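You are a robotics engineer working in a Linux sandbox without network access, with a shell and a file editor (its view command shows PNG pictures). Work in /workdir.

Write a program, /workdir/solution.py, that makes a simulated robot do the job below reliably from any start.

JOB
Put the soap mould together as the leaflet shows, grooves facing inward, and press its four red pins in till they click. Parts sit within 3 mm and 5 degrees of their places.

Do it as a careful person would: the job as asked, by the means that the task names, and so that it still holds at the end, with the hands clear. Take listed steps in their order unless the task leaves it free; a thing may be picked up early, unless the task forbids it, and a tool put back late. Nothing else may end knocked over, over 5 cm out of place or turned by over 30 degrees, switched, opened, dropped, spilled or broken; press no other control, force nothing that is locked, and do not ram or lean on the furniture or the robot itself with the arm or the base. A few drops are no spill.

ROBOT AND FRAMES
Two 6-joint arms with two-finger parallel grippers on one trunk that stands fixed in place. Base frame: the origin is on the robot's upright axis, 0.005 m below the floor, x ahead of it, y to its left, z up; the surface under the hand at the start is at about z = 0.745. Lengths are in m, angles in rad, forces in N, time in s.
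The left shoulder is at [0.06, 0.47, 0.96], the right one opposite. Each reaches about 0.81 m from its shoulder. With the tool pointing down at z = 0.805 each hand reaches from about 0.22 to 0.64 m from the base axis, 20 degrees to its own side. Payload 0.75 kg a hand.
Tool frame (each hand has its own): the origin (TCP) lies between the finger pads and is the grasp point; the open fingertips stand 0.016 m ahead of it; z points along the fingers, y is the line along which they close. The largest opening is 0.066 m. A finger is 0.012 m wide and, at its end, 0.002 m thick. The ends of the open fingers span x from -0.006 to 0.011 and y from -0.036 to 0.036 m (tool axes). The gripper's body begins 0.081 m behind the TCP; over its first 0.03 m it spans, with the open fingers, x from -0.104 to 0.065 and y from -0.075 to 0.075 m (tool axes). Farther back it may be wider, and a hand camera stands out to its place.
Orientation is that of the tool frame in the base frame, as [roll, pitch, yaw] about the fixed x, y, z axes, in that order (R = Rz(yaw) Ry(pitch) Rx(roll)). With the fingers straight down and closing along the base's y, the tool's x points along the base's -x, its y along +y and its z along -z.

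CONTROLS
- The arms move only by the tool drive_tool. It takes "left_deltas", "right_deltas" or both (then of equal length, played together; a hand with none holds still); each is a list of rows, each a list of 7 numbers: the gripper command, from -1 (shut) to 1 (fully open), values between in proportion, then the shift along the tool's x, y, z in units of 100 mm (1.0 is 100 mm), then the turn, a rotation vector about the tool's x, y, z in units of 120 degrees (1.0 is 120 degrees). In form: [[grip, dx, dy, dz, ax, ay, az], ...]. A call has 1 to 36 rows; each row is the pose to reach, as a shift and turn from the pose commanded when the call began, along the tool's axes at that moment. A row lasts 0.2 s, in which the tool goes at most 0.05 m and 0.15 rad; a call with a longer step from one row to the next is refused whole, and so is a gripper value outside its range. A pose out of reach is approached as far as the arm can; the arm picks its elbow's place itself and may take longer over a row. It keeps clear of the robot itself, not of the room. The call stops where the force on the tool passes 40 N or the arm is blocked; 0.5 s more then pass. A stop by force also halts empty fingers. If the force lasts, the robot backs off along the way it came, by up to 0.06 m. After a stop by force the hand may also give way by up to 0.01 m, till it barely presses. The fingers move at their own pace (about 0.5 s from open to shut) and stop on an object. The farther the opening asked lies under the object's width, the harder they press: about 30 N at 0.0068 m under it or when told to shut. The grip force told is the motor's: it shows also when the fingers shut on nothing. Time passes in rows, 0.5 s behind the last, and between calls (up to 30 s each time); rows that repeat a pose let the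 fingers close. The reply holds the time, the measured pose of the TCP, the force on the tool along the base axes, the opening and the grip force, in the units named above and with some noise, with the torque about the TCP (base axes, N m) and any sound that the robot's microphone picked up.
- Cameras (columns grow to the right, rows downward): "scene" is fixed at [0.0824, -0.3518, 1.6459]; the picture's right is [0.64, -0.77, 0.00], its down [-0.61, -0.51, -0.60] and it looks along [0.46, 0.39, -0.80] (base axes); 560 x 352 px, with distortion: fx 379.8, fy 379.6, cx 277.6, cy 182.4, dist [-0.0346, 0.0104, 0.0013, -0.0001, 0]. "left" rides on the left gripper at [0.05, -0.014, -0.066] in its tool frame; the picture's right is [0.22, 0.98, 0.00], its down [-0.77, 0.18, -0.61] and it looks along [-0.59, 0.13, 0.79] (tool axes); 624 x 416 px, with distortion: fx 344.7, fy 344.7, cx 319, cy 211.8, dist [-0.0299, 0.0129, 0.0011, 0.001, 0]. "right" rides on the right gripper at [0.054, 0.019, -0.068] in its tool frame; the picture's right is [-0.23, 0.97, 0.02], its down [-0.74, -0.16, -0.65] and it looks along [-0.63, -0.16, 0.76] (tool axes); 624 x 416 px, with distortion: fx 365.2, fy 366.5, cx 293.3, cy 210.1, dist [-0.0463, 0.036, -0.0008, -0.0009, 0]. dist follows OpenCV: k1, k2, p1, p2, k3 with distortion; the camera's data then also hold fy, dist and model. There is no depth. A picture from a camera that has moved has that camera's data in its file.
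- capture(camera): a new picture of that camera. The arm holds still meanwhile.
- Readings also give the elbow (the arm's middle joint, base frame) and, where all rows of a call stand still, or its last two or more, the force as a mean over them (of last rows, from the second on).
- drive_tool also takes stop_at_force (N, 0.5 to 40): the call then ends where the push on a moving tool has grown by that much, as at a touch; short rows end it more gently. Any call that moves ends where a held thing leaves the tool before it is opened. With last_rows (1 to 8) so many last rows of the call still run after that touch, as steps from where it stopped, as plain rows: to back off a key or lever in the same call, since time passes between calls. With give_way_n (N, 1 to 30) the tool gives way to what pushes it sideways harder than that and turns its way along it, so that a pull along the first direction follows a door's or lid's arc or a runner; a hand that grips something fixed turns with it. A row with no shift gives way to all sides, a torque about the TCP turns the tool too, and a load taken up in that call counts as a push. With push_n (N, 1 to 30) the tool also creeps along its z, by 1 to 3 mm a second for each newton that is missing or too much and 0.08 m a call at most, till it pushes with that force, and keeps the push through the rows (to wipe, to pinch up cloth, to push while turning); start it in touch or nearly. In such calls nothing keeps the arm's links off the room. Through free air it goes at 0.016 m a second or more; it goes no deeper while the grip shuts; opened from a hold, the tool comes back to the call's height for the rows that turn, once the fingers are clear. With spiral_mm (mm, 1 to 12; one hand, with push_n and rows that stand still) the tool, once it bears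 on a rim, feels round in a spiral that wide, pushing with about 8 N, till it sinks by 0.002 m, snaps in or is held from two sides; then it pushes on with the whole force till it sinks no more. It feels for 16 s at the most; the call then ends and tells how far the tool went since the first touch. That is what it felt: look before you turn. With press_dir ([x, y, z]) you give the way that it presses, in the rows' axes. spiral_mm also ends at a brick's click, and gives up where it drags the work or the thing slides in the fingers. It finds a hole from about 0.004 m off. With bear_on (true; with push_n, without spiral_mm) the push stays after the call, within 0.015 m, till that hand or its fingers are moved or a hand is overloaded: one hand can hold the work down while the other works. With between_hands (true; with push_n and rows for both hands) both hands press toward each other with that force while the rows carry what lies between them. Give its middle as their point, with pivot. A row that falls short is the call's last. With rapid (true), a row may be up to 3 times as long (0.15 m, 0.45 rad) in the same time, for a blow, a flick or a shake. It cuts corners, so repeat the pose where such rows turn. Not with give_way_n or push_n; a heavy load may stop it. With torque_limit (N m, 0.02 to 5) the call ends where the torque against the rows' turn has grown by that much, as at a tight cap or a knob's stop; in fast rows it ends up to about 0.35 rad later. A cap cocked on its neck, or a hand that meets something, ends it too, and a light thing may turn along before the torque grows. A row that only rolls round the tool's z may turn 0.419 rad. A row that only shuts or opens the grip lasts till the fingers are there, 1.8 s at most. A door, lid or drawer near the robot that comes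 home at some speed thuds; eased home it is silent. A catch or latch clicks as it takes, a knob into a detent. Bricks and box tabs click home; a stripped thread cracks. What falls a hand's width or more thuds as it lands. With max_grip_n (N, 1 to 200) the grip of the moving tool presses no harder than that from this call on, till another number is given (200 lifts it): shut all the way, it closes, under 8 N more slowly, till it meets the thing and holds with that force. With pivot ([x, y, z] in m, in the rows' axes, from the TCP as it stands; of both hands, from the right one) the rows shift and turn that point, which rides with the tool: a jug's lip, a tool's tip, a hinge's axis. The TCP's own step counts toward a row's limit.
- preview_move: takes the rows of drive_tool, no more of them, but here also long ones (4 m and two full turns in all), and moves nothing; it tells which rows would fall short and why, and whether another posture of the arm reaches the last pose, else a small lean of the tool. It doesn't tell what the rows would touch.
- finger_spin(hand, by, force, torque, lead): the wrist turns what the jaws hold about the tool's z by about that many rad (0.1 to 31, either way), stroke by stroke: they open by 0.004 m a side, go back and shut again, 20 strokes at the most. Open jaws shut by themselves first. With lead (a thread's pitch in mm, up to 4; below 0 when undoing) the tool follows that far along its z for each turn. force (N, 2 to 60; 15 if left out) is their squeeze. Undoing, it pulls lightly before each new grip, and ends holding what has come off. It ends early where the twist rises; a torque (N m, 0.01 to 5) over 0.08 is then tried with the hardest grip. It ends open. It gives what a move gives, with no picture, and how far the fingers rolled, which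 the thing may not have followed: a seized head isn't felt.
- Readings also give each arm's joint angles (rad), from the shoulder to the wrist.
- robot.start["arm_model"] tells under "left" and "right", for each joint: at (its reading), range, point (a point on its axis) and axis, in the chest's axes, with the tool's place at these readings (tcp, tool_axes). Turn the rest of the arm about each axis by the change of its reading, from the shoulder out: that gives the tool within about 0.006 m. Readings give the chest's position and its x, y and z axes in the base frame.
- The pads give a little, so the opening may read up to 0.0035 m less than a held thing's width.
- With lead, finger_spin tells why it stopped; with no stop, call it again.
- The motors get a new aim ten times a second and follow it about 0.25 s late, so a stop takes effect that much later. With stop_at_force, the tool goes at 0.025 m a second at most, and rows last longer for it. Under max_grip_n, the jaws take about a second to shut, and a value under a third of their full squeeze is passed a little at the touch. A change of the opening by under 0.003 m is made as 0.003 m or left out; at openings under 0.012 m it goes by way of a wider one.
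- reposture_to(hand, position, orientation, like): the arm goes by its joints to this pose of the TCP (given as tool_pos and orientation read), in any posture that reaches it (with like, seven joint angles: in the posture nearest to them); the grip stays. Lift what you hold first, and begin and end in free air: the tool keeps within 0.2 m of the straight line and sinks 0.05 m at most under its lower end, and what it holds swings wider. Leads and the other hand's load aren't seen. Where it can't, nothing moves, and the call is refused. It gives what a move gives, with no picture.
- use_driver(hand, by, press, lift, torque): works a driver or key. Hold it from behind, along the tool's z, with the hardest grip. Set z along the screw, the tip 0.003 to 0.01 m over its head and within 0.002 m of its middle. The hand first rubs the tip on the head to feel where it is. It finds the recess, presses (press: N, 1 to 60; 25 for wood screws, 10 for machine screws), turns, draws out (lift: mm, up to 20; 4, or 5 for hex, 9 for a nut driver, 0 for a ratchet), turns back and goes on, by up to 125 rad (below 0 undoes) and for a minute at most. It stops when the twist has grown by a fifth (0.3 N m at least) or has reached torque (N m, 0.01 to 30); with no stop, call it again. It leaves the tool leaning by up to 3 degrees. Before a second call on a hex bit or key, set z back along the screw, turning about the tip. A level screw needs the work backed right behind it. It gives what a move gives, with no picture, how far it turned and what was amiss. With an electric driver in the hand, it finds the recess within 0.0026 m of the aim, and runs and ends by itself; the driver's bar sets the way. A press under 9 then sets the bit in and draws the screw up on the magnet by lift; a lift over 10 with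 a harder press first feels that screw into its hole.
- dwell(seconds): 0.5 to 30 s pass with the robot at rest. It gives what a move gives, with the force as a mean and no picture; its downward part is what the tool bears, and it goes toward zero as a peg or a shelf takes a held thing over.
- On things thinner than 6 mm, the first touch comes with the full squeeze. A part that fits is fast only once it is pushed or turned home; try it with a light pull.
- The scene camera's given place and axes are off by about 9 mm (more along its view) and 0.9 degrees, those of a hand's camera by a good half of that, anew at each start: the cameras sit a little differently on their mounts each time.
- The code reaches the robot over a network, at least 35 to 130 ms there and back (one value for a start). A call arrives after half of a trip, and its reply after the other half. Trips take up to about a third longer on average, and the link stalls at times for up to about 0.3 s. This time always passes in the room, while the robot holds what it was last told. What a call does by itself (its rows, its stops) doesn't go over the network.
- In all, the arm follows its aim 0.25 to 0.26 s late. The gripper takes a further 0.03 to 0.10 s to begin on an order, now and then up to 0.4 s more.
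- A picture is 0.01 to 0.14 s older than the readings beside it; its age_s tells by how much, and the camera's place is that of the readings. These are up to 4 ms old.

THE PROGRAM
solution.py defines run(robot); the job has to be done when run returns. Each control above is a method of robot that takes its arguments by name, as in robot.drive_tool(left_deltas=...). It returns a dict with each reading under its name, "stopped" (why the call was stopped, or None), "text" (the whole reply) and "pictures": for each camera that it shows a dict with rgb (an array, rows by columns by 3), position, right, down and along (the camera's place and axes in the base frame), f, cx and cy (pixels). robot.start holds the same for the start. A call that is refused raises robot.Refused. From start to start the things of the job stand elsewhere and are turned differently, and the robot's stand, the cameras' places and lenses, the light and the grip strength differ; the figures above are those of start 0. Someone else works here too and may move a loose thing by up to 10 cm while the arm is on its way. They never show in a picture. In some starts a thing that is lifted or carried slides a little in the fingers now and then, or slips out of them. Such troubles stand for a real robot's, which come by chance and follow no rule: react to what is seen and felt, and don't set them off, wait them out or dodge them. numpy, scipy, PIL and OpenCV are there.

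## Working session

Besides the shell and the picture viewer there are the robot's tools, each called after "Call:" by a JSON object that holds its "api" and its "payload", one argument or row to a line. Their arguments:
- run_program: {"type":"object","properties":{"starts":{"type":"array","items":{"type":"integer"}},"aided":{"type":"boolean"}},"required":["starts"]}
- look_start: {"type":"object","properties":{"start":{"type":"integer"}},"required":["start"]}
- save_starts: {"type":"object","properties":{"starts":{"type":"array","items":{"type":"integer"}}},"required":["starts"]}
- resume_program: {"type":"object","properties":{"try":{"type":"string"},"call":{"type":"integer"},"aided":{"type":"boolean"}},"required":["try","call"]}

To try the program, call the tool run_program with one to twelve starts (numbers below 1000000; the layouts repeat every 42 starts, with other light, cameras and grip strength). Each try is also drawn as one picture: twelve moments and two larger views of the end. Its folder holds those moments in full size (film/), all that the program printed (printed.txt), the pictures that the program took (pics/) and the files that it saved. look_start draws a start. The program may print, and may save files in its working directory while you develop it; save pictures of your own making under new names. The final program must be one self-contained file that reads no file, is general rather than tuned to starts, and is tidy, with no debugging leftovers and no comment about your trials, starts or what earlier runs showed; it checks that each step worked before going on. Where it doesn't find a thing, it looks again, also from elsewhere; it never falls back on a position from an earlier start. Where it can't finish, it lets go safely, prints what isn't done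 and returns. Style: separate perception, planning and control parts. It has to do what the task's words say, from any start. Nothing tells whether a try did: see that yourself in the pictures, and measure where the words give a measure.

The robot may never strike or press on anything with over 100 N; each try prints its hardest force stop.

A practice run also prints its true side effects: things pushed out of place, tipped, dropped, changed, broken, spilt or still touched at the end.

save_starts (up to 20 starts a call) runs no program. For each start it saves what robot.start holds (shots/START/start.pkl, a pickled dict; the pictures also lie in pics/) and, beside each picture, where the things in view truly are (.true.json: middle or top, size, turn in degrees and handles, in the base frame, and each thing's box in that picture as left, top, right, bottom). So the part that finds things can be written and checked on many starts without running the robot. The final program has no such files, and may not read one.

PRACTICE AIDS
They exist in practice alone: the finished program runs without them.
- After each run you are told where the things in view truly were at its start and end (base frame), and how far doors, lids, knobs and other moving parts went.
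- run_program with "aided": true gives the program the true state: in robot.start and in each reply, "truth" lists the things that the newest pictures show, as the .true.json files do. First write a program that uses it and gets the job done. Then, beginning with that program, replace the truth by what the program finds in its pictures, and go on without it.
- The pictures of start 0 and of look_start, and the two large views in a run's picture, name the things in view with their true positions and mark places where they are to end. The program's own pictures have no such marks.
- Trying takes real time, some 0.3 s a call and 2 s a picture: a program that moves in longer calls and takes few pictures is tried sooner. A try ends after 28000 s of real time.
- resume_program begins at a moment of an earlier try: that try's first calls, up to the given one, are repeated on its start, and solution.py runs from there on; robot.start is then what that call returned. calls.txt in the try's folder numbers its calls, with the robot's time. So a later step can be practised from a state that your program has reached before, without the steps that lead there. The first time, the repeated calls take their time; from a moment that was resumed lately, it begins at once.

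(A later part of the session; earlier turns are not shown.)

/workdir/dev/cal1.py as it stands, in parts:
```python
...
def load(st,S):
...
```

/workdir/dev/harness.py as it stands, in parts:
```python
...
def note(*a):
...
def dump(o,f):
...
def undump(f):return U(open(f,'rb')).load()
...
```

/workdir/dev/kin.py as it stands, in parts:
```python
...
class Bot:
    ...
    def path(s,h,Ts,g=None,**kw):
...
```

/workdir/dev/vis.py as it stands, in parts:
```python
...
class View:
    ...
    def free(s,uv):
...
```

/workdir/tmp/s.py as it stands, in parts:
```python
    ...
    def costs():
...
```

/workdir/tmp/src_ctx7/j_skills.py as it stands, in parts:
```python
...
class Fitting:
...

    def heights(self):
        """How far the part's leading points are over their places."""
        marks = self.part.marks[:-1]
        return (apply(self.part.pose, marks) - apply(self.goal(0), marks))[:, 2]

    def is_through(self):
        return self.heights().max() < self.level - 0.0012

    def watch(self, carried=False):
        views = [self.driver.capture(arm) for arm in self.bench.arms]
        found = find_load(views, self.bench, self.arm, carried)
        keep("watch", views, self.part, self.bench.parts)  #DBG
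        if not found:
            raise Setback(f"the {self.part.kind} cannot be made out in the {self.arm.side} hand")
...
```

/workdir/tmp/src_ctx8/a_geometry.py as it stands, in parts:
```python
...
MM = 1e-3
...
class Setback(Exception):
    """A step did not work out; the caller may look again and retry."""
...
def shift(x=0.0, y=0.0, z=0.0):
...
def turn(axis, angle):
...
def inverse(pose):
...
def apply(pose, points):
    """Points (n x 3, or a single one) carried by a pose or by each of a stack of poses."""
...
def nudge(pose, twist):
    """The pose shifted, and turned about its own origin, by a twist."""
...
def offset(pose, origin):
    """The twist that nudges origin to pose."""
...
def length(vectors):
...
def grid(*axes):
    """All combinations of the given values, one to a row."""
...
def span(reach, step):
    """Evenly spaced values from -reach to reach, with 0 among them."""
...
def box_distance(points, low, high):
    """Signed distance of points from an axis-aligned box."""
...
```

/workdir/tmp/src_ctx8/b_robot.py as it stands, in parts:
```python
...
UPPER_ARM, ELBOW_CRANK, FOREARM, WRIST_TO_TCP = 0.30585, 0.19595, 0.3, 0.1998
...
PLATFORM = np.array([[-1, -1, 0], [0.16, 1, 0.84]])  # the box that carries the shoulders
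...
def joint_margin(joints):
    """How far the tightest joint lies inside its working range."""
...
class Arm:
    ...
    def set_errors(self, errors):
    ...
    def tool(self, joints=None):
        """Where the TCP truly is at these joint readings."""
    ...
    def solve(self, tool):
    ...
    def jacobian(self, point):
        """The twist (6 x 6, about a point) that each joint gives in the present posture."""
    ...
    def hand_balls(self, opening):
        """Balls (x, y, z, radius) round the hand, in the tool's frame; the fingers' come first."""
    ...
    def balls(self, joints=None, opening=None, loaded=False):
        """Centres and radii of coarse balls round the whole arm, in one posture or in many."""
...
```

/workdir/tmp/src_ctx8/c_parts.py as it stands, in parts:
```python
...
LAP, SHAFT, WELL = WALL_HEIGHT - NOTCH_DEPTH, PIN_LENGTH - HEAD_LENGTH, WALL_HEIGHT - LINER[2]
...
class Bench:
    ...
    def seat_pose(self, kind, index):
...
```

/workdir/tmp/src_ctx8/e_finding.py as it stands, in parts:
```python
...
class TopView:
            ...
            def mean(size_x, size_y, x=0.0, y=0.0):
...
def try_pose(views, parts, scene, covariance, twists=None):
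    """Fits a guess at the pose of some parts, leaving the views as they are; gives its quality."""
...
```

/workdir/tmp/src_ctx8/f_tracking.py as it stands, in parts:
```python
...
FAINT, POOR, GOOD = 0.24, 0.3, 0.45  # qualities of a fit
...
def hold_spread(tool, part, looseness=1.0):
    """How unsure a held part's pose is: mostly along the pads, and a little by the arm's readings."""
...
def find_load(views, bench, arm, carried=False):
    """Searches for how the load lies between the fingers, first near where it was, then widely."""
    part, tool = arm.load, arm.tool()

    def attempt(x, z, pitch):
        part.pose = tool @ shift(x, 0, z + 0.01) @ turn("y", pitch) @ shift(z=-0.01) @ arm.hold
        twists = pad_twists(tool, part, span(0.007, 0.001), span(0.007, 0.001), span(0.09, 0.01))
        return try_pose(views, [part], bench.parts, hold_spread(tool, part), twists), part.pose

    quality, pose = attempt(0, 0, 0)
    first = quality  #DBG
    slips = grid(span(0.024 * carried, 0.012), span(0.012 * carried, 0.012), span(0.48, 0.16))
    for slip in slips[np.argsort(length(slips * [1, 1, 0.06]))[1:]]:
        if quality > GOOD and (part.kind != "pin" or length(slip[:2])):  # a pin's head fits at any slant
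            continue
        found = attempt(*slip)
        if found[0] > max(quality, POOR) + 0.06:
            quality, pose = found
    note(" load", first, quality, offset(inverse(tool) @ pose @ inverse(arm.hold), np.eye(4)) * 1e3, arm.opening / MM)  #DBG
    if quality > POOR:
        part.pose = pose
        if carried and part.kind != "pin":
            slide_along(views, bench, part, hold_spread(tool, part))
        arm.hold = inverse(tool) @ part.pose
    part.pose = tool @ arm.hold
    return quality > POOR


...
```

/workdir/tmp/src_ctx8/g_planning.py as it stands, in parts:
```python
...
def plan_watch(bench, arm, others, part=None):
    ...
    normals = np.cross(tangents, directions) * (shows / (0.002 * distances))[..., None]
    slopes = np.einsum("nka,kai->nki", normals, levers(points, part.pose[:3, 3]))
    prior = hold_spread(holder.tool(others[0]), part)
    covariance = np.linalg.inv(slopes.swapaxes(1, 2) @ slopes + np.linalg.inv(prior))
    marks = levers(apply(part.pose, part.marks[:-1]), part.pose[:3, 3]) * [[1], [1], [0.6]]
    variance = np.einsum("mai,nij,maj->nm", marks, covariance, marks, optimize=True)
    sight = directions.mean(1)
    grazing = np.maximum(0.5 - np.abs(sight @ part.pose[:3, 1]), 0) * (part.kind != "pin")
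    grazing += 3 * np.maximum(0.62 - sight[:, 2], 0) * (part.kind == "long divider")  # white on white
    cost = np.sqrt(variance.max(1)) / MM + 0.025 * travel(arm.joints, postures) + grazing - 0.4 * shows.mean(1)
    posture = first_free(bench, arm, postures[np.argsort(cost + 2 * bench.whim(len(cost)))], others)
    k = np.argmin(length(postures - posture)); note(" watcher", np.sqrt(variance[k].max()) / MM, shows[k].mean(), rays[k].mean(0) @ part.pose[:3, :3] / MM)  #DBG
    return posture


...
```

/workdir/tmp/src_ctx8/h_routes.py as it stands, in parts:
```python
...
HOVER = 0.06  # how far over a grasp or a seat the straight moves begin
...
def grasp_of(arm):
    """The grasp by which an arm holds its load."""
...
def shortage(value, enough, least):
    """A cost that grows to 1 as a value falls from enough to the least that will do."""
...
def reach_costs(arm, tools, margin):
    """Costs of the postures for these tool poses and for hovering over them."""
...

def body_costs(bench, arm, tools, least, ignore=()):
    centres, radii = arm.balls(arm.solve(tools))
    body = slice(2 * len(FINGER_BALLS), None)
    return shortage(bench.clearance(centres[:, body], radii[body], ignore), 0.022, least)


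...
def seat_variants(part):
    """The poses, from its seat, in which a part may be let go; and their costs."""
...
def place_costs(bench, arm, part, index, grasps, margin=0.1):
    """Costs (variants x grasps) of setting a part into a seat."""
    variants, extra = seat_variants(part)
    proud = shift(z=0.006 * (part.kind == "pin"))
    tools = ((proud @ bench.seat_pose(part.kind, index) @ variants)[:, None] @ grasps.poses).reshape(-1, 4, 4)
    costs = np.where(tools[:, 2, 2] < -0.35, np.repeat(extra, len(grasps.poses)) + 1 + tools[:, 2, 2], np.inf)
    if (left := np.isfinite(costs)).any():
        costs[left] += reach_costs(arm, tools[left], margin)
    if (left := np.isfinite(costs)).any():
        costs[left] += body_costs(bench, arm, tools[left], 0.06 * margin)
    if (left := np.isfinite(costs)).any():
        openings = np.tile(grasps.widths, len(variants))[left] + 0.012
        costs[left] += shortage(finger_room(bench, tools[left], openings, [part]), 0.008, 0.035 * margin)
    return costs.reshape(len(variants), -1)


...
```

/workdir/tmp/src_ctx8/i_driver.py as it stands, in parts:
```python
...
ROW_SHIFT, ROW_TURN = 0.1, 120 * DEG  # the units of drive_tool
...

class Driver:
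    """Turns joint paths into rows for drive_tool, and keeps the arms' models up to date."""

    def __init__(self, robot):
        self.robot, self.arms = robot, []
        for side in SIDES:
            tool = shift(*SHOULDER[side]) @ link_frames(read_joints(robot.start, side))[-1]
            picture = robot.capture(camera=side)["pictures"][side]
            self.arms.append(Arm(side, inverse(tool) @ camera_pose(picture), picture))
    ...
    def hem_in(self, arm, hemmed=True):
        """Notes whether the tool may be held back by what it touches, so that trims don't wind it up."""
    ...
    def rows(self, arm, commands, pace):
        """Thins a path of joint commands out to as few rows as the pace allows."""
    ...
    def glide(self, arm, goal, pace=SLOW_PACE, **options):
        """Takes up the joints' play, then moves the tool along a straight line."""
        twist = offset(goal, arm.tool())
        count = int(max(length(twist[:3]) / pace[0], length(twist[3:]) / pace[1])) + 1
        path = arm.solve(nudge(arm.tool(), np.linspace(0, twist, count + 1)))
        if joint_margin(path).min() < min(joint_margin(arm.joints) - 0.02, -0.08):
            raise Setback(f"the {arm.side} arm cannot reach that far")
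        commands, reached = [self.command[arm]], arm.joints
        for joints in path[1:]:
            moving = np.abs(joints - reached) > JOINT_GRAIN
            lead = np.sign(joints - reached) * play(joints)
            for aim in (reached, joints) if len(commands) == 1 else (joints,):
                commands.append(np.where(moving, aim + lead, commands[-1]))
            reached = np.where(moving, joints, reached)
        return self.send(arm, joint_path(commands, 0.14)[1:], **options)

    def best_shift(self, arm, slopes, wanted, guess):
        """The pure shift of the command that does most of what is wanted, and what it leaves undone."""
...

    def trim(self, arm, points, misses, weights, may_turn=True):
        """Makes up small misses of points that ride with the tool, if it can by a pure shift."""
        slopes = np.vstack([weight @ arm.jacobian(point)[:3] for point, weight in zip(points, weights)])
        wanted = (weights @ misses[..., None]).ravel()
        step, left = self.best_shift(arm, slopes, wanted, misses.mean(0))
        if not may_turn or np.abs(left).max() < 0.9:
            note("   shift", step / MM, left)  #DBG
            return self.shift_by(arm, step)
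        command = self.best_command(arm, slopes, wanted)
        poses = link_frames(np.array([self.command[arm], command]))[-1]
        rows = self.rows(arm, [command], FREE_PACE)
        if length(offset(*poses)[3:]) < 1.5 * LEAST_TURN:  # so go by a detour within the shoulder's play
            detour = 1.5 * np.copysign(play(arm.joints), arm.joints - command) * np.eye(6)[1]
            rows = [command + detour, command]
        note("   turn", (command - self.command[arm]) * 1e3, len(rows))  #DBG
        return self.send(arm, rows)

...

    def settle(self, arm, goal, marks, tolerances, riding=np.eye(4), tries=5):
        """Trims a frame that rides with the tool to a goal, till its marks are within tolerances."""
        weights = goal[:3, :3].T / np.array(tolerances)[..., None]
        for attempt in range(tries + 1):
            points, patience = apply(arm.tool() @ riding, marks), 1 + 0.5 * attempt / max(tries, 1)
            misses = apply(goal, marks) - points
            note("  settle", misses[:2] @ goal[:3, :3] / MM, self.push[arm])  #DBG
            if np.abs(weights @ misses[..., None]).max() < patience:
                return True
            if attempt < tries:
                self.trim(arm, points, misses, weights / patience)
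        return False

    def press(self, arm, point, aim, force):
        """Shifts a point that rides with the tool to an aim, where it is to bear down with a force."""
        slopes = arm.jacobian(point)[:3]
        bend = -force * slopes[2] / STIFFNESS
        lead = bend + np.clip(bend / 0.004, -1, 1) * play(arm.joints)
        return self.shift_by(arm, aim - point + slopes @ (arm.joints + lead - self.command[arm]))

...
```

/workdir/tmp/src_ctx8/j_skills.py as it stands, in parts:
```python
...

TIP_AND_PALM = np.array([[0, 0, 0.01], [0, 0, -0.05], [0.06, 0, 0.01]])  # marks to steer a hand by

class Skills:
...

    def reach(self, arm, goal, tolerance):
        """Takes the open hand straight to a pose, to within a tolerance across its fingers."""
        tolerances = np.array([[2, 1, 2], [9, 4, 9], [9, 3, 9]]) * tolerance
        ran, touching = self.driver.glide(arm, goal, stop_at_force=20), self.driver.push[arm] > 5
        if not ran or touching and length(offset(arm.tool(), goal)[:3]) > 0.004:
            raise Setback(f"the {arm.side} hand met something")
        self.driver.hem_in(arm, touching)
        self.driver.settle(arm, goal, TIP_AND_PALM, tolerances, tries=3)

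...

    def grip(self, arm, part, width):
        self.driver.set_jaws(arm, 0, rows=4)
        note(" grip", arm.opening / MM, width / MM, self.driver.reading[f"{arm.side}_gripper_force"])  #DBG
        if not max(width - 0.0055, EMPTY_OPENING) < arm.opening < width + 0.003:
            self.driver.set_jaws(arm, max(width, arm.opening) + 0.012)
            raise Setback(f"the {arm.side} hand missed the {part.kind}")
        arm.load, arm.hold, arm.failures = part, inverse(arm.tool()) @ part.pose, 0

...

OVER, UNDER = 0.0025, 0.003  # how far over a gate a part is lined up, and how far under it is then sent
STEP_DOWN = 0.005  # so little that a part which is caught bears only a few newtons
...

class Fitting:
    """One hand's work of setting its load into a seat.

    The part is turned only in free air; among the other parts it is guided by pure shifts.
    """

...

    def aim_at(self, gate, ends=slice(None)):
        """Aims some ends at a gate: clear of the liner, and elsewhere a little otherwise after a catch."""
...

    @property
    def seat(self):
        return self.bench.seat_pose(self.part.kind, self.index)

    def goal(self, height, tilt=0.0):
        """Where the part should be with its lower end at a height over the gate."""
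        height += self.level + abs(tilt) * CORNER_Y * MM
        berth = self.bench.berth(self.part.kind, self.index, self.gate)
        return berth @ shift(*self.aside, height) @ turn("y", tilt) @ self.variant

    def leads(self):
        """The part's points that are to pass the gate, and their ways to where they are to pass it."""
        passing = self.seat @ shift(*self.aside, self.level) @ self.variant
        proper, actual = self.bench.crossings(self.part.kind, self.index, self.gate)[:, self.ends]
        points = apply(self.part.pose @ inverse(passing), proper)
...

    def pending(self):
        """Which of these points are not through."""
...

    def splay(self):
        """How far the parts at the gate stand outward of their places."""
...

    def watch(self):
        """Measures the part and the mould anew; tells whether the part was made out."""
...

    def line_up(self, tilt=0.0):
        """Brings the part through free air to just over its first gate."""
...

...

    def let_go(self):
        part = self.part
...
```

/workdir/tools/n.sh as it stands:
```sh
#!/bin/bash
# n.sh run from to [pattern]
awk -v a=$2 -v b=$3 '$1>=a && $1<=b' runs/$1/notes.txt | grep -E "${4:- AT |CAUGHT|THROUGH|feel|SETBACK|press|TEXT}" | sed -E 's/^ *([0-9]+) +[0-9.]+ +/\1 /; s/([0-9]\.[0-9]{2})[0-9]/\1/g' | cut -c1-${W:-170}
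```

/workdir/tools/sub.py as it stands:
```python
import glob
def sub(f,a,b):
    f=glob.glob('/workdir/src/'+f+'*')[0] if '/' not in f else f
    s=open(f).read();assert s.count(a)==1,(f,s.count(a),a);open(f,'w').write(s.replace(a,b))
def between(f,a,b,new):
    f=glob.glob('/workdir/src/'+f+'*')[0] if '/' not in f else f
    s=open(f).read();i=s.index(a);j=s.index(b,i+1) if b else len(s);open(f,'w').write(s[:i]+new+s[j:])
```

```bash
cd /workdir && cat > tmp/e.py <<'E'
exec(open('tools/sub.py').read())
between('i_','    def trim(','        if not may_turn or','''    def trim(self, arm, point, twist, weights, may_turn=True):
        """Makes up a small twist about a point that rides with the tool, if it can by a pure shift."""
        slopes, wanted = weights @ arm.jacobian(point), weights @ twist
        step, left = self.best_shift(arm, slopes, wanted, twist[:3])
''')
between('i_','    def settle(','    def press(','''    def settle(self, arm, riding, goal, tolerances, tries):
        """Trims a frame that rides with the tool to a goal; tells whether it came near enough."""
        weights = gauge(goal, tolerances)
        for attempt in range(tries + 1):
            pose, patience = arm.tool() @ riding, 1 + 0.5 * attempt / tries
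            twist = offset(goal, pose)
            note("  settle", gauge(goal, np.ones(6)) @ twist, self.push[arm])  #DBG
            if np.abs(weights @ twist).max() < patience:
                return True
            if attempt < tries:
                self.trim(arm, pose[:3, 3], twist, weights / patience)
        return False

''')
sub('i_','''class Driver:''','''def gauge(pose, tolerances):
    """Turns twists into multiples of some tolerances along and about a pose's axes, in mm and mrad."""
    return np.kron(np.eye(2), pose[:3, :3].T) / np.array(tolerances)[:, None] / MM


def within_reach(arm, tools):
    """Whether the arm can take these poses, at a pinch."""
    return joint_margin(arm.solve(tools)) > min(joint_margin(arm.joints) - 0.02, -0.08)


class Driver:''')
sub('i_','''        path = arm.solve(nudge(arm.tool(), np.linspace(0, twist, count + 1)))
        if joint_margin(path).min() < min(joint_margin(arm.joints) - 0.02, -0.08):
            raise Setback(f"the {arm.side} arm cannot reach that far")
        commands, reached = [self.command[arm]], arm.joints
        for joints in path[1:]:''','''        path = nudge(arm.tool(), np.linspace(0, twist, count + 1)[1:])
        if not within_reach(arm, path).all():
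            raise Setback(f"the {arm.side} arm cannot reach that far")
        commands, reached = [self.command[arm]], arm.joints
        for joints in arm.solve(path):''')
sub('j_','''TIP_AND_PALM = np.array([[0, 0, 0.01], [0, 0, -0.05], [0.06, 0, 0.01]])  # marks to steer a hand by''',
'''PADS = shift(z=0.01)  # where a hand grips, from its TCP
HAND_AIM = np.array([2, 1, 2, 55, 100, 40])  # tolerances for an open hand, in mm and mrad''')
between('j_','    def reach(','    def grip(','''    def reach(self, arm, goal, laxity):
        """Takes the open hand straight to a pose, to within some multiple of the usual tolerances."""
        ran, touching = self.driver.glide(arm, goal, stop_at_force=20), self.driver.push[arm] > 5
        if not ran or touching and length(offset(arm.tool(), goal)[:3]) > 0.004:
            raise Setback(f"the {arm.side} hand met something")
        self.driver.hem_in(arm, touching)
        self.driver.settle(arm, PADS, goal @ PADS, laxity * HAND_AIM, tries=3)

    def rise(self, arm, height=HOVER):
        """Lifts the hand straight up by a height, or as far as the arm reaches."""
        goals = shift(z=np.linspace(0, height, 13)) @ arm.tool()
        self.driver.glide(arm, goals[np.cumprod(within_reach(arm, goals)).sum() - 1])

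''')
import re
s=open('src/j_skills.py').read();s=re.sub(r'(self\.reach\(.*), ([\d.]+) \* MM\)',r'\1, \2)',s);open('src/j_skills.py','w').write(s)
between('j_','OVER, UNDER =','class Fitting','''OVER, UNDER = 0.0022, 0.0028  # how far over a gate a part is centred, and how far under it is then sent
STEP_DOWN = 0.005  # so little that a part which is caught bears only a few newtons
FLOOR = (0.0, "base")  # the seat itself, taken as a gate
HEAD_START = 0.005  # by which one end of a bar goes in before the other
SPLAY = 1.3 * MM  # how far out a long wall may stand for a short wall that holds the other one
AIR_AIM = np.array([2, 2, 2, 15, 8, 3.5])  # tolerances for a bar in free air, in mm and mrad
PIN_AIM = np.array([2, 2, 2, 14, 14, 200])
GUIDED_AIM = np.array([0.35, 0.35, 0.9, 40, 25, 10])


''')
between('j_','    def aim_at(','    @property\n    def seat','''    def aim_at(self, gate):
        """Aims at a gate: clear of the liner, and elsewhere a little otherwise after each catch."""
        count = self.catches[gate]
        spiral = 0.15 * count * np.array([np.cos(2.4 * count), np.sin(2.4 * count)])
        self.aside = MM * np.array([0, -0.7 - 0.5 * min(count, 4)] if gate[1] == "base" else spiral)
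        self.gate, self.level = gate, gate[0] * MM * self.part.scale

''')
sub('j_','self.gate)[:, self.ends]','self.gate)')
between('j_','    def pending(','    def splay(','''    def heights(self):
        return -self.leads()[1][:, 2]

    def pending(self):
        """Which of these points are not through: still over the gate, or gone down beside it."""
        astray = np.abs(self.leads()[1] @ self.seat[:3, :2]) / MM
        return (self.heights() > -1.2 * MM) | (astray > (8, 2.5 if "divider" in self.part.kind else 8)).any(1)

    def sides(self):
        """Toward which end of the seat each of these points lies."""
        return np.sign(apply(inverse(self.seat), self.leads()[0])[:, 0])

''')
between('j_','    def line_up(','    def let_go(','''    def slant(self):
        """The tilt that sends one end ahead: that farther from the hand, or one that is to hook a wall."""
        if self.part.kind in ("pin", "long wall"):
            return 0.0
        side = -np.copysign(1, (self.variant @ inverse(self.arm.hold) @ PADS)[0, 3])
        if self.part.kind == "short wall" and self.splay().max() > 0.8 * SPLAY:
            side = self.sides()[self.splay().argmax()]
        return side * HEAD_START / length(np.subtract(*self.leads()[0]))

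    def line_up(self):
        """Turns the part to suit its seat while it sinks through free air, the joints' play taken up."""
        arm, driver = self.arm, self.driver
        driver.hem_in(arm, False)
        for laxity in (1, 1.3, 1.8):
            tilt, tolerances = self.slant(), laxity * (PIN_AIM if self.part.kind == "pin" else AIR_AIM)
            for height in (0.036, 0.024):
                driver.glide(arm, self.goal(height, tilt) @ inverse(arm.hold))
            if not self.watch():
                raise Setback(f"the {self.part.kind} cannot be made out in the {arm.side} hand")
            for height in np.linspace(self.heights().min() - 0.003, 0.008, 5):
                if driver.settle(arm, arm.hold, self.goal(height, self.slant()), tolerances, tries=1):
                    return

    def guide(self, height, leading=slice(None), force=2, trims=4):
        """Shifts the part till its leading points are a height over the gate, or under it, or it bears."""
        def wanted():
            ways = self.leads()[1][leading]
            return np.r_[ways.mean(0)[:2], height + (ways[:, 2].min() if height < 0 else ways[:, 2].max())]

        for extra in range(-int(abs(wanted()[2]) / STEP_DOWN), trims + 1):
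            point, way, extra = self.leads()[0][leading].mean(0), wanted(), max(extra, 0)
            centred = length(way[:2]) < (0.4 + 0.06 * extra) * MM
            if way[2] > -1 * MM if height < 0 else centred and abs(way[2]) < 1.5 * MM:
                break
            way[2] = np.clip(way[2] - 0.6 * MM * extra * (height < 0), -STEP_DOWN, 2 * STEP_DOWN)
            self.driver.hem_in(self.arm, self.gate != self.gates[0] or self.heights().min() + way[2] < 1.5 * MM)
            self.driver.trim(self.arm, point, np.r_[way, 0, 0, 0], gauge(self.seat, GUIDED_AIM), may_turn=False)
            note("  guide", height / MM, -self.leads()[1] @ self.seat[:3, :3] / MM, self.driver.push[self.arm])  #DBG
            lag = self.leads()[0][leading, 2].mean() - point[2] - way[2]
            if lag > 1.5 * MM and self.driver.push[self.arm] > force:
                break

    def thread(self, gate):
        """Takes the part through a gate, its lower end first; tells whether the way down is open."""
        first, at_liner = gate == self.gates[0], gate[1] == "base"
        self.aim_at(gate)
        for _ in range(4):
            pending, heights, excess = self.pending(), self.heights(), 0
            if not pending.any():
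                break
            leading = pending & ((heights < heights[pending].min() + 0.0025) | at_liner)
            if self.part.kind == "short wall" and gate[0] == LAP and not pending.all():
                excess = max(self.splay()[leading][0] - SPLAY, 0)  # the hooked wall stops at the liner
                self.aside[0] -= self.sides()[leading][0] * excess
            if not 0.8 * MM < heights[leading].min() < 0.006:
                self.guide(0.005, leading, trims=0)
                self.watch()
            self.guide(OVER, leading, trims=7)
            if excess > 1 * MM:
                return False
            self.guide(-UNDER, leading, force=2 if first and pending.all() else 3.5)
            self.watch()
            if self.pending()[leading].any():
                note("CAUGHT", self.part.kind, self.index, self.gate[0], leading, self.pending())  #DBG
                self.catches[gate] += 1
                if first and self.pending().all() or abs(self.part.pose[2, 0]) > 0.07:
                    return False
            self.aim_at(gate)
        note("THROUGH", self.part.kind, self.index, self.gate[0], self.pending(), "attempt", self.catches[gate])  #DBG
        return not self.pending().any() or at_liner and not first

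    def go_in(self):
        for _ in range(7):
            self.line_up()
            if all(self.thread(gate) for gate in self.gates):
                return
            self.aim_at(self.gates[0])
            self.guide(0.005, trims=0)
        raise Setback(f"the {self.part.kind} does not go in")

    def set_down(self):
        if self.part.kind == "pin":  # it would jam if it were held all the way
            return self.guide(0.012 - self.level)
        self.aim_at(FLOOR)
        if self.part.kind != "long wall":
            self.aside = np.zeros(2)
            return self.guide(-0.1 * MM, force=5)
        for inward in (0.15 * MM, 0.8 * MM):  # till an end lies against the liner
            self.aside = np.array([0, inward])
            self.guide(0)
            self.watch()
            gaps = self.leads()[1] @ self.seat[:3, 1] - inward
            if gaps.min() < 0 or gaps.max() < 0.8 * MM:
                break

''')
sub('f_','''    quality, pose = attempt(0, 0, 0)
    first = quality  #DBG
    slips = grid(span(0.024 * carried, 0.012), span(0.012 * carried, 0.012), span(0.48, 0.16))
    for slip in slips[np.argsort(length(slips * [1, 1, 0.06]))[1:]]:
        if quality > GOOD and (part.kind != "pin" or length(slip[:2])):  # a pin's head fits at any slant
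            continue
        found = attempt(*slip)
        if found[0] > max(quality, POOR) + 0.06:
            quality, pose = found
''','''    quality, pose = try_pose(views, [part], bench.parts, hold_spread(tool, part)), part.pose
    first = quality  #DBG
    slips = grid(span(0.024 * carried, 0.012), span(0.012 * carried, 0.012), span(0.48, 0.16))
    for slip in slips[np.argsort(length(slips * [1, 1, 0.06]))]:
        if quality > GOOD and slip[:2 if part.kind == "pin" else 3].any():  # a pin's head fits at any slant
            continue
        found = attempt(*slip)
        if found[0] > (max(quality, POOR) + 0.06 if slip.any() else quality + 0.04):
            quality, pose = found
''')
sub('f_','first near where it was, then widely','first where it was, then ever more widely')
sub('g_','''    grazing += 3 * np.maximum(0.62 - sight[:, 2], 0) * (part.kind == "long divider")  # white on white
''','''    grazing += 1.5 * np.maximum(0.42 - sight[:, 2], 0)  # against the room's edges
    grazing += 3 * np.maximum(0.62 - sight[:, 2], 0) * (part.kind == "long divider")  # white on white
''')
sub('h_','''        costs[left] += reach_costs(arm, tools[left], margin)
''','''        costs[left] += reach_costs(arm, tools[left], margin) + stretch_costs(arm, tools[left])
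''')
sub('h_','''def body_costs(''','''def stretch_costs(arm, tools):
    """Costs of fine work at these tool poses: the straighter the arm, the less sure its moves."""
    return 15 * shortage(arm.solve(tools)[..., 2], 1.1, 0.36)


def body_costs(''')
E
python tmp/e.py && python tools/build.py; grep -n -A4 "^def span" src/a_geometry.py; cat dev/t_route.py
```

```text
{}
2788 lines
89:def span(reach, step):
90-    """Evenly spaced values from -reach to reach, with 0 among them."""
91-    count = int(round(reach / step))
92-    return np.arange(-count, count + 1) * step
93-
"""dry run of the routing on survey checkpoints"""
from load import *
quiet()
for f in sys.argv[1:]:
    job=undump(f);b=job.bench;t0=time.time();b.outline=find_outline(job.survey,b.table);b.fence=find_fence(b.outline)
    if job.survey and len(b.parts)<18:find_stock(job.survey,b)
    b.home=b.base.pose
    for _ in range(3):
        p=plan_draw(b)
        if p:b.base.pose=drawn(b.base,p[2],p[3])
    out=[];R=None
    try:
        for _ in range(60):
            seats=job.bench.open_seats
            if not seats:break
            kind=seats[0][0]
            if not R or R.sample.kind!=kind:R=Router(b,kind);out.append('| '+kind[0]+kind.split()[-1][0])
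            s=R.next_step([i for k,i in seats if k==kind]);arm=s.arm;part=s.part
            if s.action=='pick':arm.load,arm.hold,arm.opening=part,inverse(s.target.poses),s.target.widths-.001;out.append(f' {s.cost:.0f}{arm.side[0].upper()}')
            elif s.action=='hand over':
                plan_meeting(b,arm,s.target);o=b.other(arm);arm.load=None;o.load,o.hold,o.opening=part,inverse(s.target.poses),s.target.widths-.001;out.append('>')
            elif s.action=='put down':part.pose=s.target@arm.hold;arm.load=None;out.append('_')
            else:
                arm.load=None;part.seat=s.target;part.pose=b.seat_pose(kind,s.target);part.checked=True;out.append(str(s.target))
                if kind=='pin':plan_press(b,part)
    except Setback as e:out.append(' !! '+str(e))
    print(f.split('/')[1][4:],len(b.parts),f'{time.time()-t0:.0f}s',''.join(out),flush=True)
```

```bash
cd /workdir && python - <<'E'
exec(open('tools/sub.py').read())
f='/workdir/dev/t_route.py'
between(f,'for f in sys.argv[1:]:','    for _ in range(3):','''for f in sys.argv[1:]:
    f=sorted(glob.glob(f+'/ck_*step0.pkl'))[1];job=undump(f);b=job.bench;t0=time.time()
''')
sub(f,"    out=[];R=None","    out=[f'draw {length(offset(b.base.pose,b.home)[:2])*1e3:.0f} '];R=None")
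sub(f,"            else:\n","            else:\n                v=seat_variants(part)[0][place_costs(b,arm,part,s.target,grasp_of(arm),.03).argmin()];bend=arm.solve(b.seat_pose(kind,s.target)@v@inverse(arm.hold))[2]-ELBOW_CRANK\n")
sub(f,"out.append(str(s.target))","out.append(f'{s.target}({bend:.2f})'.replace('0.','.'))")
E
export OPENBLAS_NUM_THREADS=1; (python dev/t_route.py runs/024_start{0,4,5,9} & python dev/t_route.py runs/024_start{13,14,2,8}; wait)
```

```text
start0 18 55s draw 0 | lw 12L>0(.71) 0L1(.90)| sw 1L1(.80) 6L>0(1.24)| pp 1L0(.88) 1R3(1.58) 5R>2(1.02) 7L>1(.98)| ld 4R0(.69) 1R1(.83)| sd 1R3(.80) 3R2(.72) 6R>0(.89) 7R>1(.87)
start13 18 57s draw 0 | lw 9L>0(.77) 1L1(.90)| sw 1L1(.82) 8L>0(1.35)| pp 1L0(.82) 1R1(1.27) 5L>3(1.08) 7R>2(.90)| ld 5R0(.68) 2R1(.81)| sd 1R3(.84) 5R2(.66) 6R>1(.85) 6R>0(1.05)
start4 18 44s draw 0 | lw 7L>0(.86) 0L1(.87)| sw 4L1(.61) 5L>0(1.24)| pp 0L0(.90) 1R2(.85) 1R1(1.07) 10R3(1.40)| ld 2R0(.77) 1R1(.87)| sd 1R3(.88) 2R2(.76) 7R>1(.89) 7R>0(1.10)
start14 18 45s draw 0 | lw 5L0(.77) 0L1(1.05)| sw 0L1(1.11) 4L0(.70)| pp 1L0(1.29) 1R3(1.16) 2R1(.79) 4L2(1.41)| ld 7R>0(.96) 10R>1(1.02)| sd 6R>2(1.00) 6R>0(1.38) 6R>1(1.21) 7R>3(.94)
start5 18 47s draw 0 | lw 7L>0(.81) 0L1(.84)| sw 0L1(.93) 5L>0(1.31)| pp 2R3(1.29) 3R2(.88) 4L0(.79) 9R1(.99)| ld 1R0(1.04) 1R1(.85)| sd 1R3(1.00) 2R2(.81) 6R>0(.92) 6R>1(.97)
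start2 18 51s draw 0 | lw 0L0(.95) 0L1(1.07)| sw 0L1(1.17) 5L>0(1.17)| pp 1R1(.91) 1R3(1.31) 3L2(1.63) 7L0(.97)| ld 5R>0(1.08) 3R1(.74)| sd 2R2(.69) 2R3(.95) 6R>1(1.23) 6R>0(1.44)
start9 18 46s draw 0 | lw 8L>0(.79) 1L1(.77)| sw 0L1(.95) 5L>0(1.25)| pp 1R2(.76) 2L0(.86) 5R3(1.54) 6L>1(.90)| ld 5R0(.61) 2R1(.84)| sd 1R2(.53) 1R3(.88) 8R>0(.71) 9R>1(.77)
start8 18 42s draw 0 | lw 1L0(.86) 0L1(1.14)| sw 0L1(1.25) 3L0(.74)| pp 0R1(.94) 1R3(1.42) 1L0(1.25) 6R>2(1.55)| ld 3R0(.78) 1R1(.93)| sd 2R3(.90) 6R>0(1.46) 6R>2(1.10) 6R>1(1.30)
```

```bash
cd /workdir && sed -i 's/return 15 \* shortage(arm.solve(tools)/return 21 * shortage(arm.solve(tools)/' src/h_routes.py && W=130 tools/n.sh 026_start5 589 807 "ROUTE|grip|SETBACK|TEXT" ; W=130 tools/n.sh 026_start5 590 603 "settle|follow"; ls runs/026_start5 | grep -E "k_0(59|60|72|73|79|80)"; python dev/show.py runs/026_start5 593 794 all
```

```text
589 ROUTE 8.8 pin pick R h60 a60d at [301.4 -59.7]
594 TEXT None ["right hand out of reach, approached as far as the arm can: row 3 (row 3: the arm would meet the robot's body; shor
595 TEXT None ["right hand out of reach, approached as far as the arm can: row 1 (row 1: the arm would meet the robot's body; shor
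596 TEXT None ["right hand out of reach, approached as far as the arm can: row 1 (row 1: the arm would meet the robot's body; shor
597 TEXT None ["right hand out of reach, approached as far as the arm can: row 1 (row 1: the arm would meet the robot's body; shor
598 TEXT None ["right hand out of reach, approached as far as the arm can: row 2 (row 2: the arm would meet the robot's body; shor
599 TEXT None ["right hand out of reach, approached as far as the arm can: row 1 (row 1: the arm would meet the robot's body; shor
600 TEXT None ["right hand out of reach, approached as far as the arm can: row 1 (row 1: the arm would meet the robot's body; shor
601 TEXT None ["right hand out of reach, approached as far as the arm can: row 1 (row 1: the arm would meet the robot's body; shor
602 grip 0.00 19.56 26.00
603 SETBACK the right hand missed the pin
660 ROUTE 10.8 pin pick R h59 a54d at [301.3 -59.4]
661 SETBACK the right arm finds no free way
718 ROUTE 12.1 pin pick R h60 a60d at [301.5 -59.0]
724 TEXT None ["right hand out of reach, approached as far as the arm can: row 3 (row 3: the arm would meet the robot's body; shor
725 TEXT None ["right hand out of reach, approached as far as the arm can: row 1 (row 1: the arm would meet the robot's body; shor
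726 TEXT None ["right hand out of reach, approached as far as the arm can: row 1 (row 1: the arm would meet the robot's body; shor
727 TEXT None ["right hand out of reach, approached as far as the arm can: row 1 (row 1: the arm would meet the robot's body; shor
728 TEXT None ["right hand out of reach, approached as far as the arm can: row 2 (row 2: the arm would meet the robot's body; shor
729 TEXT None ["right hand out of reach, approached as far as the arm can: row 1 (row 1: the arm would meet the robot's body; shor
730 TEXT None ["right hand out of reach, approached as far as the arm can: row 1 (row 1: the arm would meet the robot's body; shor
731 TEXT None ["right hand out of reach, approached as far as the arm can: row 1 (row 1: the arm would meet the robot's body; shor
732 grip 0.00 19.56 25.80
733 SETBACK the right hand missed the pin
790 ROUTE 11.1 pin pick R h60 a60d at [302.0 -59.9]
795 TEXT None ["right hand out of reach, approached as far as the arm can: row 3 (row 3: the arm would meet the robot's body; shor
796 TEXT None ["right hand out of reach, approached as far as the arm can: row 1 (row 1: the arm would meet the robot's body; shor
797 TEXT None ["right hand out of reach, approached as far as the arm can: row 1 (row 1: the arm would meet the robot's body; shor
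799 TEXT None ["right hand out of reach, approached as far as the arm can: row 2 (row 2: the arm would meet the robot's body; shor
800 TEXT None ["right hand out of reach, approached as far as the arm can: row 1 (row 1: the arm would meet the robot's body; shor
801 TEXT None ["right hand out of reach, approached as far as the arm can: row 1 (row 1: the arm would meet the robot's body; shor
802 TEXT None ["right hand out of reach, approached as far as the arm can: row 1 (row 1: the arm would meet the robot's body; shor
803 grip 0.00 19.56 26.00
804 SETBACK the right hand missed the pin
591 follow block 1 0.74 [-0.6 1.0 0.1 -0.1 0.5 -4.7]
591 follow pin 1 0.54 [-0.3 0.2 -0.0 -0.1 0.1 6.9]
593 follow block 1 0.78 [0.0 0.2 0.1 -0.0 0.4 -1.1]
593 follow pin 1 0.61 [0.6 -0.1 -0.0 -0.3 0.2 -8.9]
594 settle [-8.3 -10.6 15.8 -7.1 -10.6 15.8] 0.70
595 settle [-8.0 -10.4 15.2 -6.8 -10.4 15.2] 0.40
596 settle [-8.0 -10.4 15.2 -6.8 -10.4 15.2] 0.88
597 settle [-8.0 -10.4 15.2 -6.8 -10.4 15.2] 0.91
598 settle [-18.1 -24.4 39.7 -16.9 -24.4 39.7] 1.09
599 settle [-18.1 -24.4 39.7 -16.9 -24.4 39.7] 0.21
600 settle [-18.1 -24.4 39.7 -16.9 -24.4 39.7] 0.81
601 settle [-18.1 -24.4 39.7 -16.9 -24.4 39.7] 0.53
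ck_0603_setback.pkl
ck_0733_setback.pkl
ck_0790_step7.pkl
ck_0804_setback.pkl
k_0591_part.pkl
k_0593_part.pkl
k_0720_part.pkl
k_0723_part.pkl
k_0790_stock.pkl
k_0792_part.pkl
k_0794_part.pkl
```

```bash
cd /workdir && grep -l "robot's body" runs/*/notes.txt; grep -h -m1 "robot's body" runs/026_start5/notes.txt; cat > tmp/a.py <<'E'
exec(open('/workdir/dev/load.py').read())
for f in('ck_0603_setback','ck_0733_setback','ck_0804_setback'):
    j=undump(f'runs/026_start5/{f}.pkl');arm=j.bench.arms[1];c,r=arm.balls();g=box_distance(c,*PLATFORM)-r
    print(arm.joints,arm.tool()[:3,3]*1e3,arm.tool()[:3,2],j.bench.table)
    for k in np.argsort(g)[:3]:print('  ',apply(inverse(arm.tool()),c[k])*1e3,c[k]*1e3,r[k],g[k]*1e3)
    arm.set_errors(0*arm.errors);c,r=arm.balls();g=box_distance(c,*PLATFORM)-r;print(' nominal',g.min()*1e3,c[g.argmin()]*1e3)
E
python tmp/a.py
```

```text
runs/026_start5/notes.txt
 594  745.1 TEXT None ["right hand out of reach, approached as far as the arm can: row 3 (row 3: the arm would meet the robot's body; short by 0.009 m and 0.0 rad)"]
[ 1.26  0.43  2.05 -1.19  0.53 -2.23] [284.84 -84.64 811.22] [ 0.54  0.21 -0.81] 0.7408667867377523
   [-14. -62. -85.] [185.32 -94.98 846.63] 0.019 7.1739570338011545
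   [ 12. -62. -85.] [189.77 -71.08 855.84] 0.019 14.71962383092962
   [-103.  -11. -112.] [ 197.36 -199.43  860.67] 0.017 25.69843186128718
 nominal 5.596675051118095 [183.85 -94.02 846.02]
[ 1.26  0.43  2.04 -1.18  0.54 -2.24] [286.27 -87.66 809.46] [ 0.55  0.19 -0.82] 0.7408667867377523
   [-14. -62. -85.] [186.62 -96.2  844.99] 0.019 8.082849642038644
   [ 12. -62. -85.] [191.39 -72.23 853.88] 0.019 15.31948056739239
   [-103.  -11. -112.] [ 197.26 -200.6   860.42] 0.017 25.48848471826022
 nominal 6.597448042593556 [185.21 -95.23 844.44]
[ 1.25  0.44  2.02 -1.11  0.54 -2.33] [286.54 -86.25 805.83] [ 0.53  0.18 -0.83] 0.7408667867377523
   [-14. -62. -85.] [187.75 -95.12 843.59] 0.019 8.979776097453172
   [ 12. -62. -85.] [192.36 -70.86 851.71] 0.019 15.41014896799302
   [-103.  -11. -112.] [ 200.16 -198.9   861.71] 0.017 28.648199686025855
 nominal 7.666570390663825 [186.5  -94.43 842.98]
```

View /workdir/tmp/a.png

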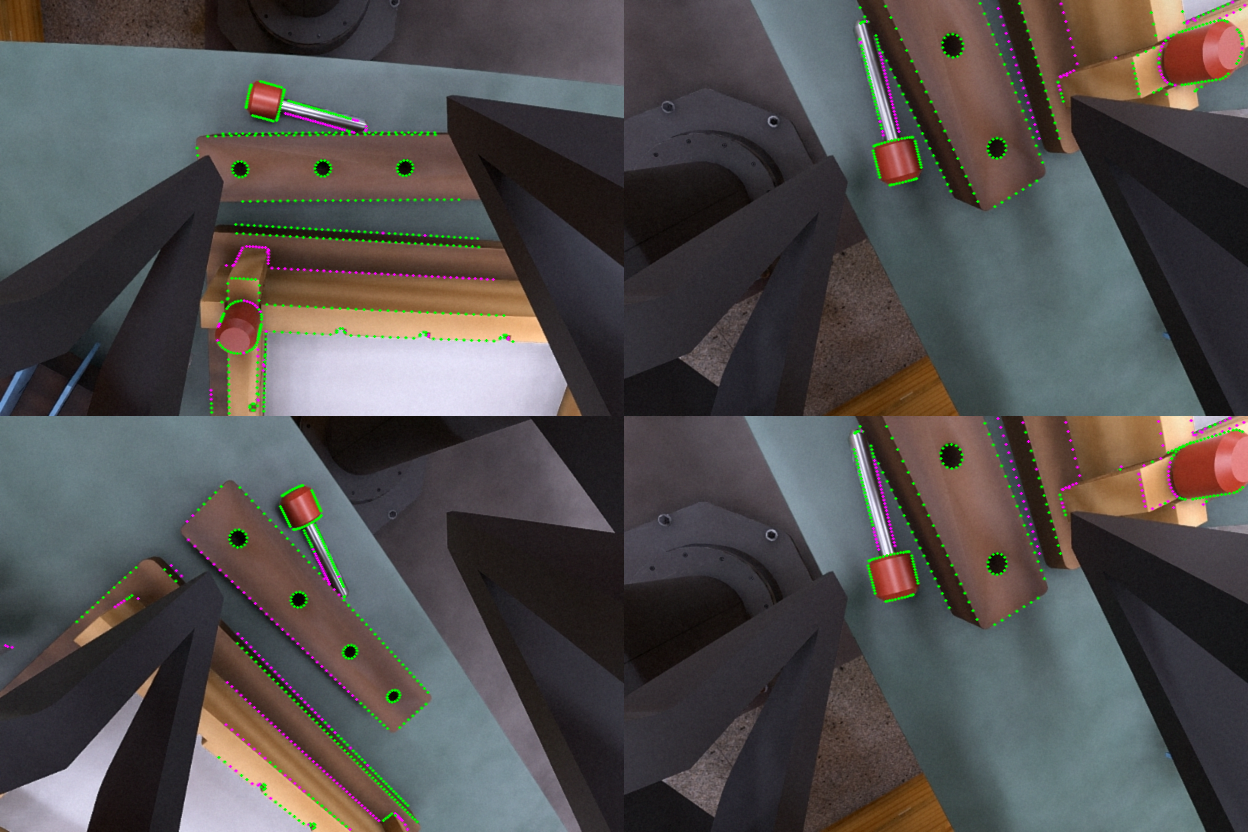

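```bash
cd /workdir && cat > dev/a.py <<'E'
def act(job):
    import pickle
    d=job.driver;rng=np.random.default_rng(0);out=[]
    while len(out)<500:
        arm=d.arms[len(out)%2];sg=1 if arm.side=='left' else -1
        R=turn('z',rng.uniform(-3.14,3.14))@turn('y',np.pi-rng.uniform(0,.9))@turn('z',rng.uniform(-3.14,3.14))
        P=shift(.3,sg*rng.uniform(-.02,.5),rng.uniform(.76,.83))@R
        c,r=arm.balls(arm.solve(shift(np.arange(-.15,.1,.002))@P));g=(box_distance(c,*PLATFORM)-r).min(1)
        if g[0]>0 or g[-1]<.03:continue
        x=np.arange(-.15,.1,.002)[np.nonzero(g<.03)[0][-1]];T=shift(x-np.arange(34)*.003)@P
        if joint_margin(arm.solve(T)).min()<.05:continue
        origin=arm.tool();T=np.r_[[shift(z=.12)@T[0]],T];rows=offset(inverse(origin)@T,np.eye(4))
        deltas=np.c_[np.zeros(len(rows)),rows[:,:3]/ROW_SHIFT,rows[:,3:]/ROW_TURN]
        try:t=d.robot.robot.preview_move(**{arm.side+'_deltas':deltas.tolist()})
        except Exception as e:t={'text':'ERR '+str(e)}
        out.append((arm.side,T,t['text'],arm.eye))
    pickle.dump(out,open('prev.pkl','wb'))
E
python tools/build.py action=dev/a.py
```

```text
{'action': '/workdir/dev/a.py'}
2788 lines
```

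Call:
{"api": "run_program", "payload": {
  "starts": [5],
  "aided": true
}}

```text
start 5: the program ran to its end; ended at 59 s after 502 calls; force stops 0; side effects: none; picture: runs/027_start5/film.png
truly, at the start (base frame, m): long mould wall middle [0.555, 0.402, 0.763], turned 161.0 degrees; short mould wall middle [0.631, 0.137, 0.763], turned 156.0 degrees; long mould wall middle [0.581, 0.212, 0.763], turned -3.0 degrees; short mould wall middle [0.64, 0.28, 0.763], turned 152.0 degrees; long divider middle [0.523, -0.255, 0.77], turned -45.0 degrees; long divider middle [0.502, -0.276, 0.77], turned 135.0 degrees; short divider middle [0.482, -0.297, 0.77], turned 135.0 degrees; short divider middle [0.461, -0.317, 0.77], turned 135.0 degrees; short divider middle [0.44, -0.338, 0.77], turned 135.0 degrees; short divider middle [0.419, -0.359, 0.77], turned -44.0 degrees; locking pin middle [0.301, -0.061, 0.749], turned 127.0 degrees; locking pin middle [0.399, 0.199, 0.749], turned -110.0 degrees; locking pin middle [0.303, -0.163, 0.75], turned 118.0 degrees; locking pin middle [0.309, -0.275, 0.75], turned -138.0 degrees; pin block middle [0.336, -0.039, 0.759], turned -100.0 degrees; divider holder middle [0.471, -0.307, 0.752], turned -135.0 degrees
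truly, at the end (base frame, m): long mould wall middle [0.555, 0.402, 0.763], turned 161.0 degrees; short mould wall middle [0.631, 0.137, 0.763], turned 156.0 degrees; long mould wall middle [0.581, 0.212, 0.763], turned -3.0 degrees; short mould wall middle [0.64, 0.28, 0.763], turned 152.0 degrees; long divider middle [0.523, -0.255, 0.77], turned -45.0 degrees; long divider middle [0.502, -0.276, 0.77], turned 135.0 degrees; short divider middle [0.482, -0.297, 0.77], turned 135.0 degrees; short divider middle [0.461, -0.317, 0.77], turned 135.0 degrees; short divider middle [0.44, -0.338, 0.77], turned 135.0 degrees; short divider middle [0.419, -0.359, 0.77], turned -44.0 degrees; locking pin middle [0.301, -0.061, 0.749], turned 127.0 degrees; locking pin middle [0.399, 0.199, 0.749], turned -110.0 degrees; locking pin middle [0.303, -0.163, 0.75], turned 118.0 degrees; locking pin middle [0.309, -0.275, 0.75], turned -138.0 degrees; pin block middle [0.336, -0.039, 0.759], turned -100.0 degrees; divider holder middle [0.471, -0.307, 0.752], turned -135.0 degrees
```

```bash
cd /workdir && python -c "
import pickle,glob
o=pickle.load(open(glob.glob('runs/*/prev.pkl')[0],'rb'))
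for x in o[:4]:print(x[0],x[2][:420],'...',x[2][-150:]);print()"
```

```text
left left hand would fall short: row 15, 16, 17, 18, 19, 20, 21, 22, 23, 24, 25, 26, 27, 28, 29, 30, 31, 32, 33, 34, 35 (row 15: the arm would meet the robot's body; short by 0.006 m and 0.0 rad; no clear posture reaches the last pose from here) ... , 30, 31, 32, 33, 34, 35 (row 15: the arm would meet the robot's body; short by 0.006 m and 0.0 rad; no clear posture reaches the last pose from here)

right right hand would fall short: row 1, 13, 14, 15, 16, 17, 18, 19, 20, 21, 22, 23, 24, 25, 26, 27, 28, 29, 30, 31, 32, 33, 34, 35 (row 1: the arm would meet the other arm; short by 0.007 m and 0.0 rad; no clear posture reaches the last pose from here) ... , 29, 30, 31, 32, 33, 34, 35 (row 1: the arm would meet the other arm; short by 0.007 m and 0.0 rad; no clear posture reaches the last pose from here)

left left hand would fall short: row 22, 23, 24, 25, 26, 27, 28, 29, 30, 31, 32, 33, 34, 35 (row 22: the arm would meet the robot's body; short by 0.004 m and 0.0 rad; no clear posture reaches the last pose from here) ... , 30, 31, 32, 33, 34, 35 (row 22: the arm would meet the robot's body; short by 0.004 m and 0.0 rad; no clear posture reaches the last pose from here)

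right right hand would fall short: row 12, 13, 14, 15, 16, 17, 18, 19, 20, 21, 22, 23, 24, 25, 26, 27, 28, 29, 30, 31, 32, 33, 34, 35 (row 12: the arm would meet the robot's body; short by 0.004 m and 0.0 rad; no clear posture reaches the last pose from here) ... , 30, 31, 32, 33, 34, 35 (row 12: the arm would meet the robot's body; short by 0.004 m and 0.0 rad; no clear posture reaches the last pose from here)
```

```bash
cd /workdir && cat > tmp/a.py <<'E'
exec(open('/workdir/dev/load.py').read())
import re
from scipy.optimize import least_squares
o=pickle.load(open(glob.glob('runs/*/prev.pkl')[0],'rb'));j=undump('runs/026_start5/ck_0603_setback.pkl');A={a.side:a for a in j.bench.arms}
for a in A.values():a.set_errors(0*a.errors)
C=[];free=[]
for side,T,t,eye in o:
    m=re.search(r"\(row (\d+): the arm would meet the robot's body; short by ([\d.]+)",t)
    if m and int(m[1])>1:
        P=shift(0.0015)@T[int(m[1])-1]@np.eye(4);P=shift(float(m[2])-.0015)@P;c,r=A[side].balls(A[side].solve(P),.033);C.append(c)
    elif 'short' not in t:c,r=A[side].balls(A[side].solve(T[-1]),.033);free.append(c[(box_distance(c,*PLATFORM)-r).argmin()])
C=np.array(C);print(len(C),len(free));print(np.array(free)[:8]*1e3)
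g=box_distance(C,*PLATFORM)-r;k=g.argmin(1);P=C[range(len(C)),k];g=g.min(1)
for zl,zh in((.7,.8),(.8,.82),(.82,.835),(.835,.85),(.85,.86),(.86,.9)):
    s=(P[:,2]>zl)&(P[:,2]<zh)
    if s.any():print(zl,s.sum(),np.percentile(g[s]*1e3,[3,25,50,75,97]))
for yl in np.arange(0,.6,.1):
    s=(abs(P[:,1])>yl)&(abs(P[:,1])<yl+.1)
    if s.any():print('y',yl.round(1),s.sum(),np.percentile(g[s]*1e3,[3,25,50,75,97]))
H=A['left'].hand_balls(.033)
for kk in np.unique(k):print(kk,H[kk]*1e3 if kk<len(H) else '',(k==kk).sum(),np.percentile(g[k==kk]*1e3,[3,50,97]))
E
python tmp/a.py
```

```text
392 4
[[115.77 183.89 851.54]
 [103.75 -37.27 859.31]
 [175.84 343.1  866.59]
 [101.13 203.43 863.  ]]
0.7 35 [10.5  16.16 21.37 24.2  26.2 ]
0.8 43 [ 8.93 11.8  21.19 23.58 25.25]
0.82 51 [-21.3    5.41   9.12  16.87  23.68]
0.835 113 [-12.79   1.96  10.27  18.24  24.06]
0.85 90 [-4.62  2.36  8.29 14.93 22.7 ]
0.86 60 [ 4.82  9.92 13.4  16.47 22.39]
y 0.0 149 [-8.78  3.38 10.79 17.23 24.18]
y 0.1 137 [-9.08  5.62 11.93 20.28 24.95]
y 0.2 84 [-8.78  7.26 13.19 20.15 24.85]
y 0.3 19 [ 0.94 12.14 17.37 22.06 24.84]
y 0.4 3 [17.81 20.55 23.65 24.43 25.12]
0 [ 0.  18.5 10.   8. ] 31 [ 7.92 21.77 26.22]
1 [ 0.  20.5 -1.  12. ] 1 [1.29 1.29 1.29]
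2 [  0.   23.5 -15.   17. ] 17 [ 9.61 21.24 24.57]
3 [-10.   27.5 -34.   18. ] 19 [ 0.53 11.87 21.39]
4 [ 10.   27.5 -34.   18. ] 30 [ 4.76 14.19 23.25]
5 [  0.   30.5 -58.   26. ] 12 [14.35 19.07 24.48]
6 [  0.  -18.5  10.    8. ] 25 [-13.99  22.54  25.46]
8 [  0.  -23.5 -15.   17. ] 10 [ 9.74 22.39 24.51]
9 [-10.  -27.5 -34.   18. ] 17 [-1.39  9.85 22.48]
10 [ 10.  -27.5 -34.   18. ] 31 [ 5.88 16.79 24.18]
11 [  0.  -30.5 -58.   26. ] 6 [12.61 22.28 23.34]
12 [ 54.79 -15.27 -72.98  16.  ] 61 [-18.64   3.4   16.26]
13 [-14. -62. -85.  19.] 20 [-2.13  6.25 16.83]
18 [-14.  62. -85.  19.] 17 [-1.53 13.57 23.26]
19 [ 12. -62. -85.  19.] 25 [-5.24  7.41 20.08]
24 [ 12.  62. -85.  19.] 34 [-4.74  9.26 21.86]
26 [   0.    0. -155.   42.] 2 [-4.22  2.9  10.03]
29 [-103.  -11. -112.   17.] 19 [-2.16  7.71 12.46]
30 [-103.   11. -112.   17.] 15 [-7.    2.43 10.46]
```

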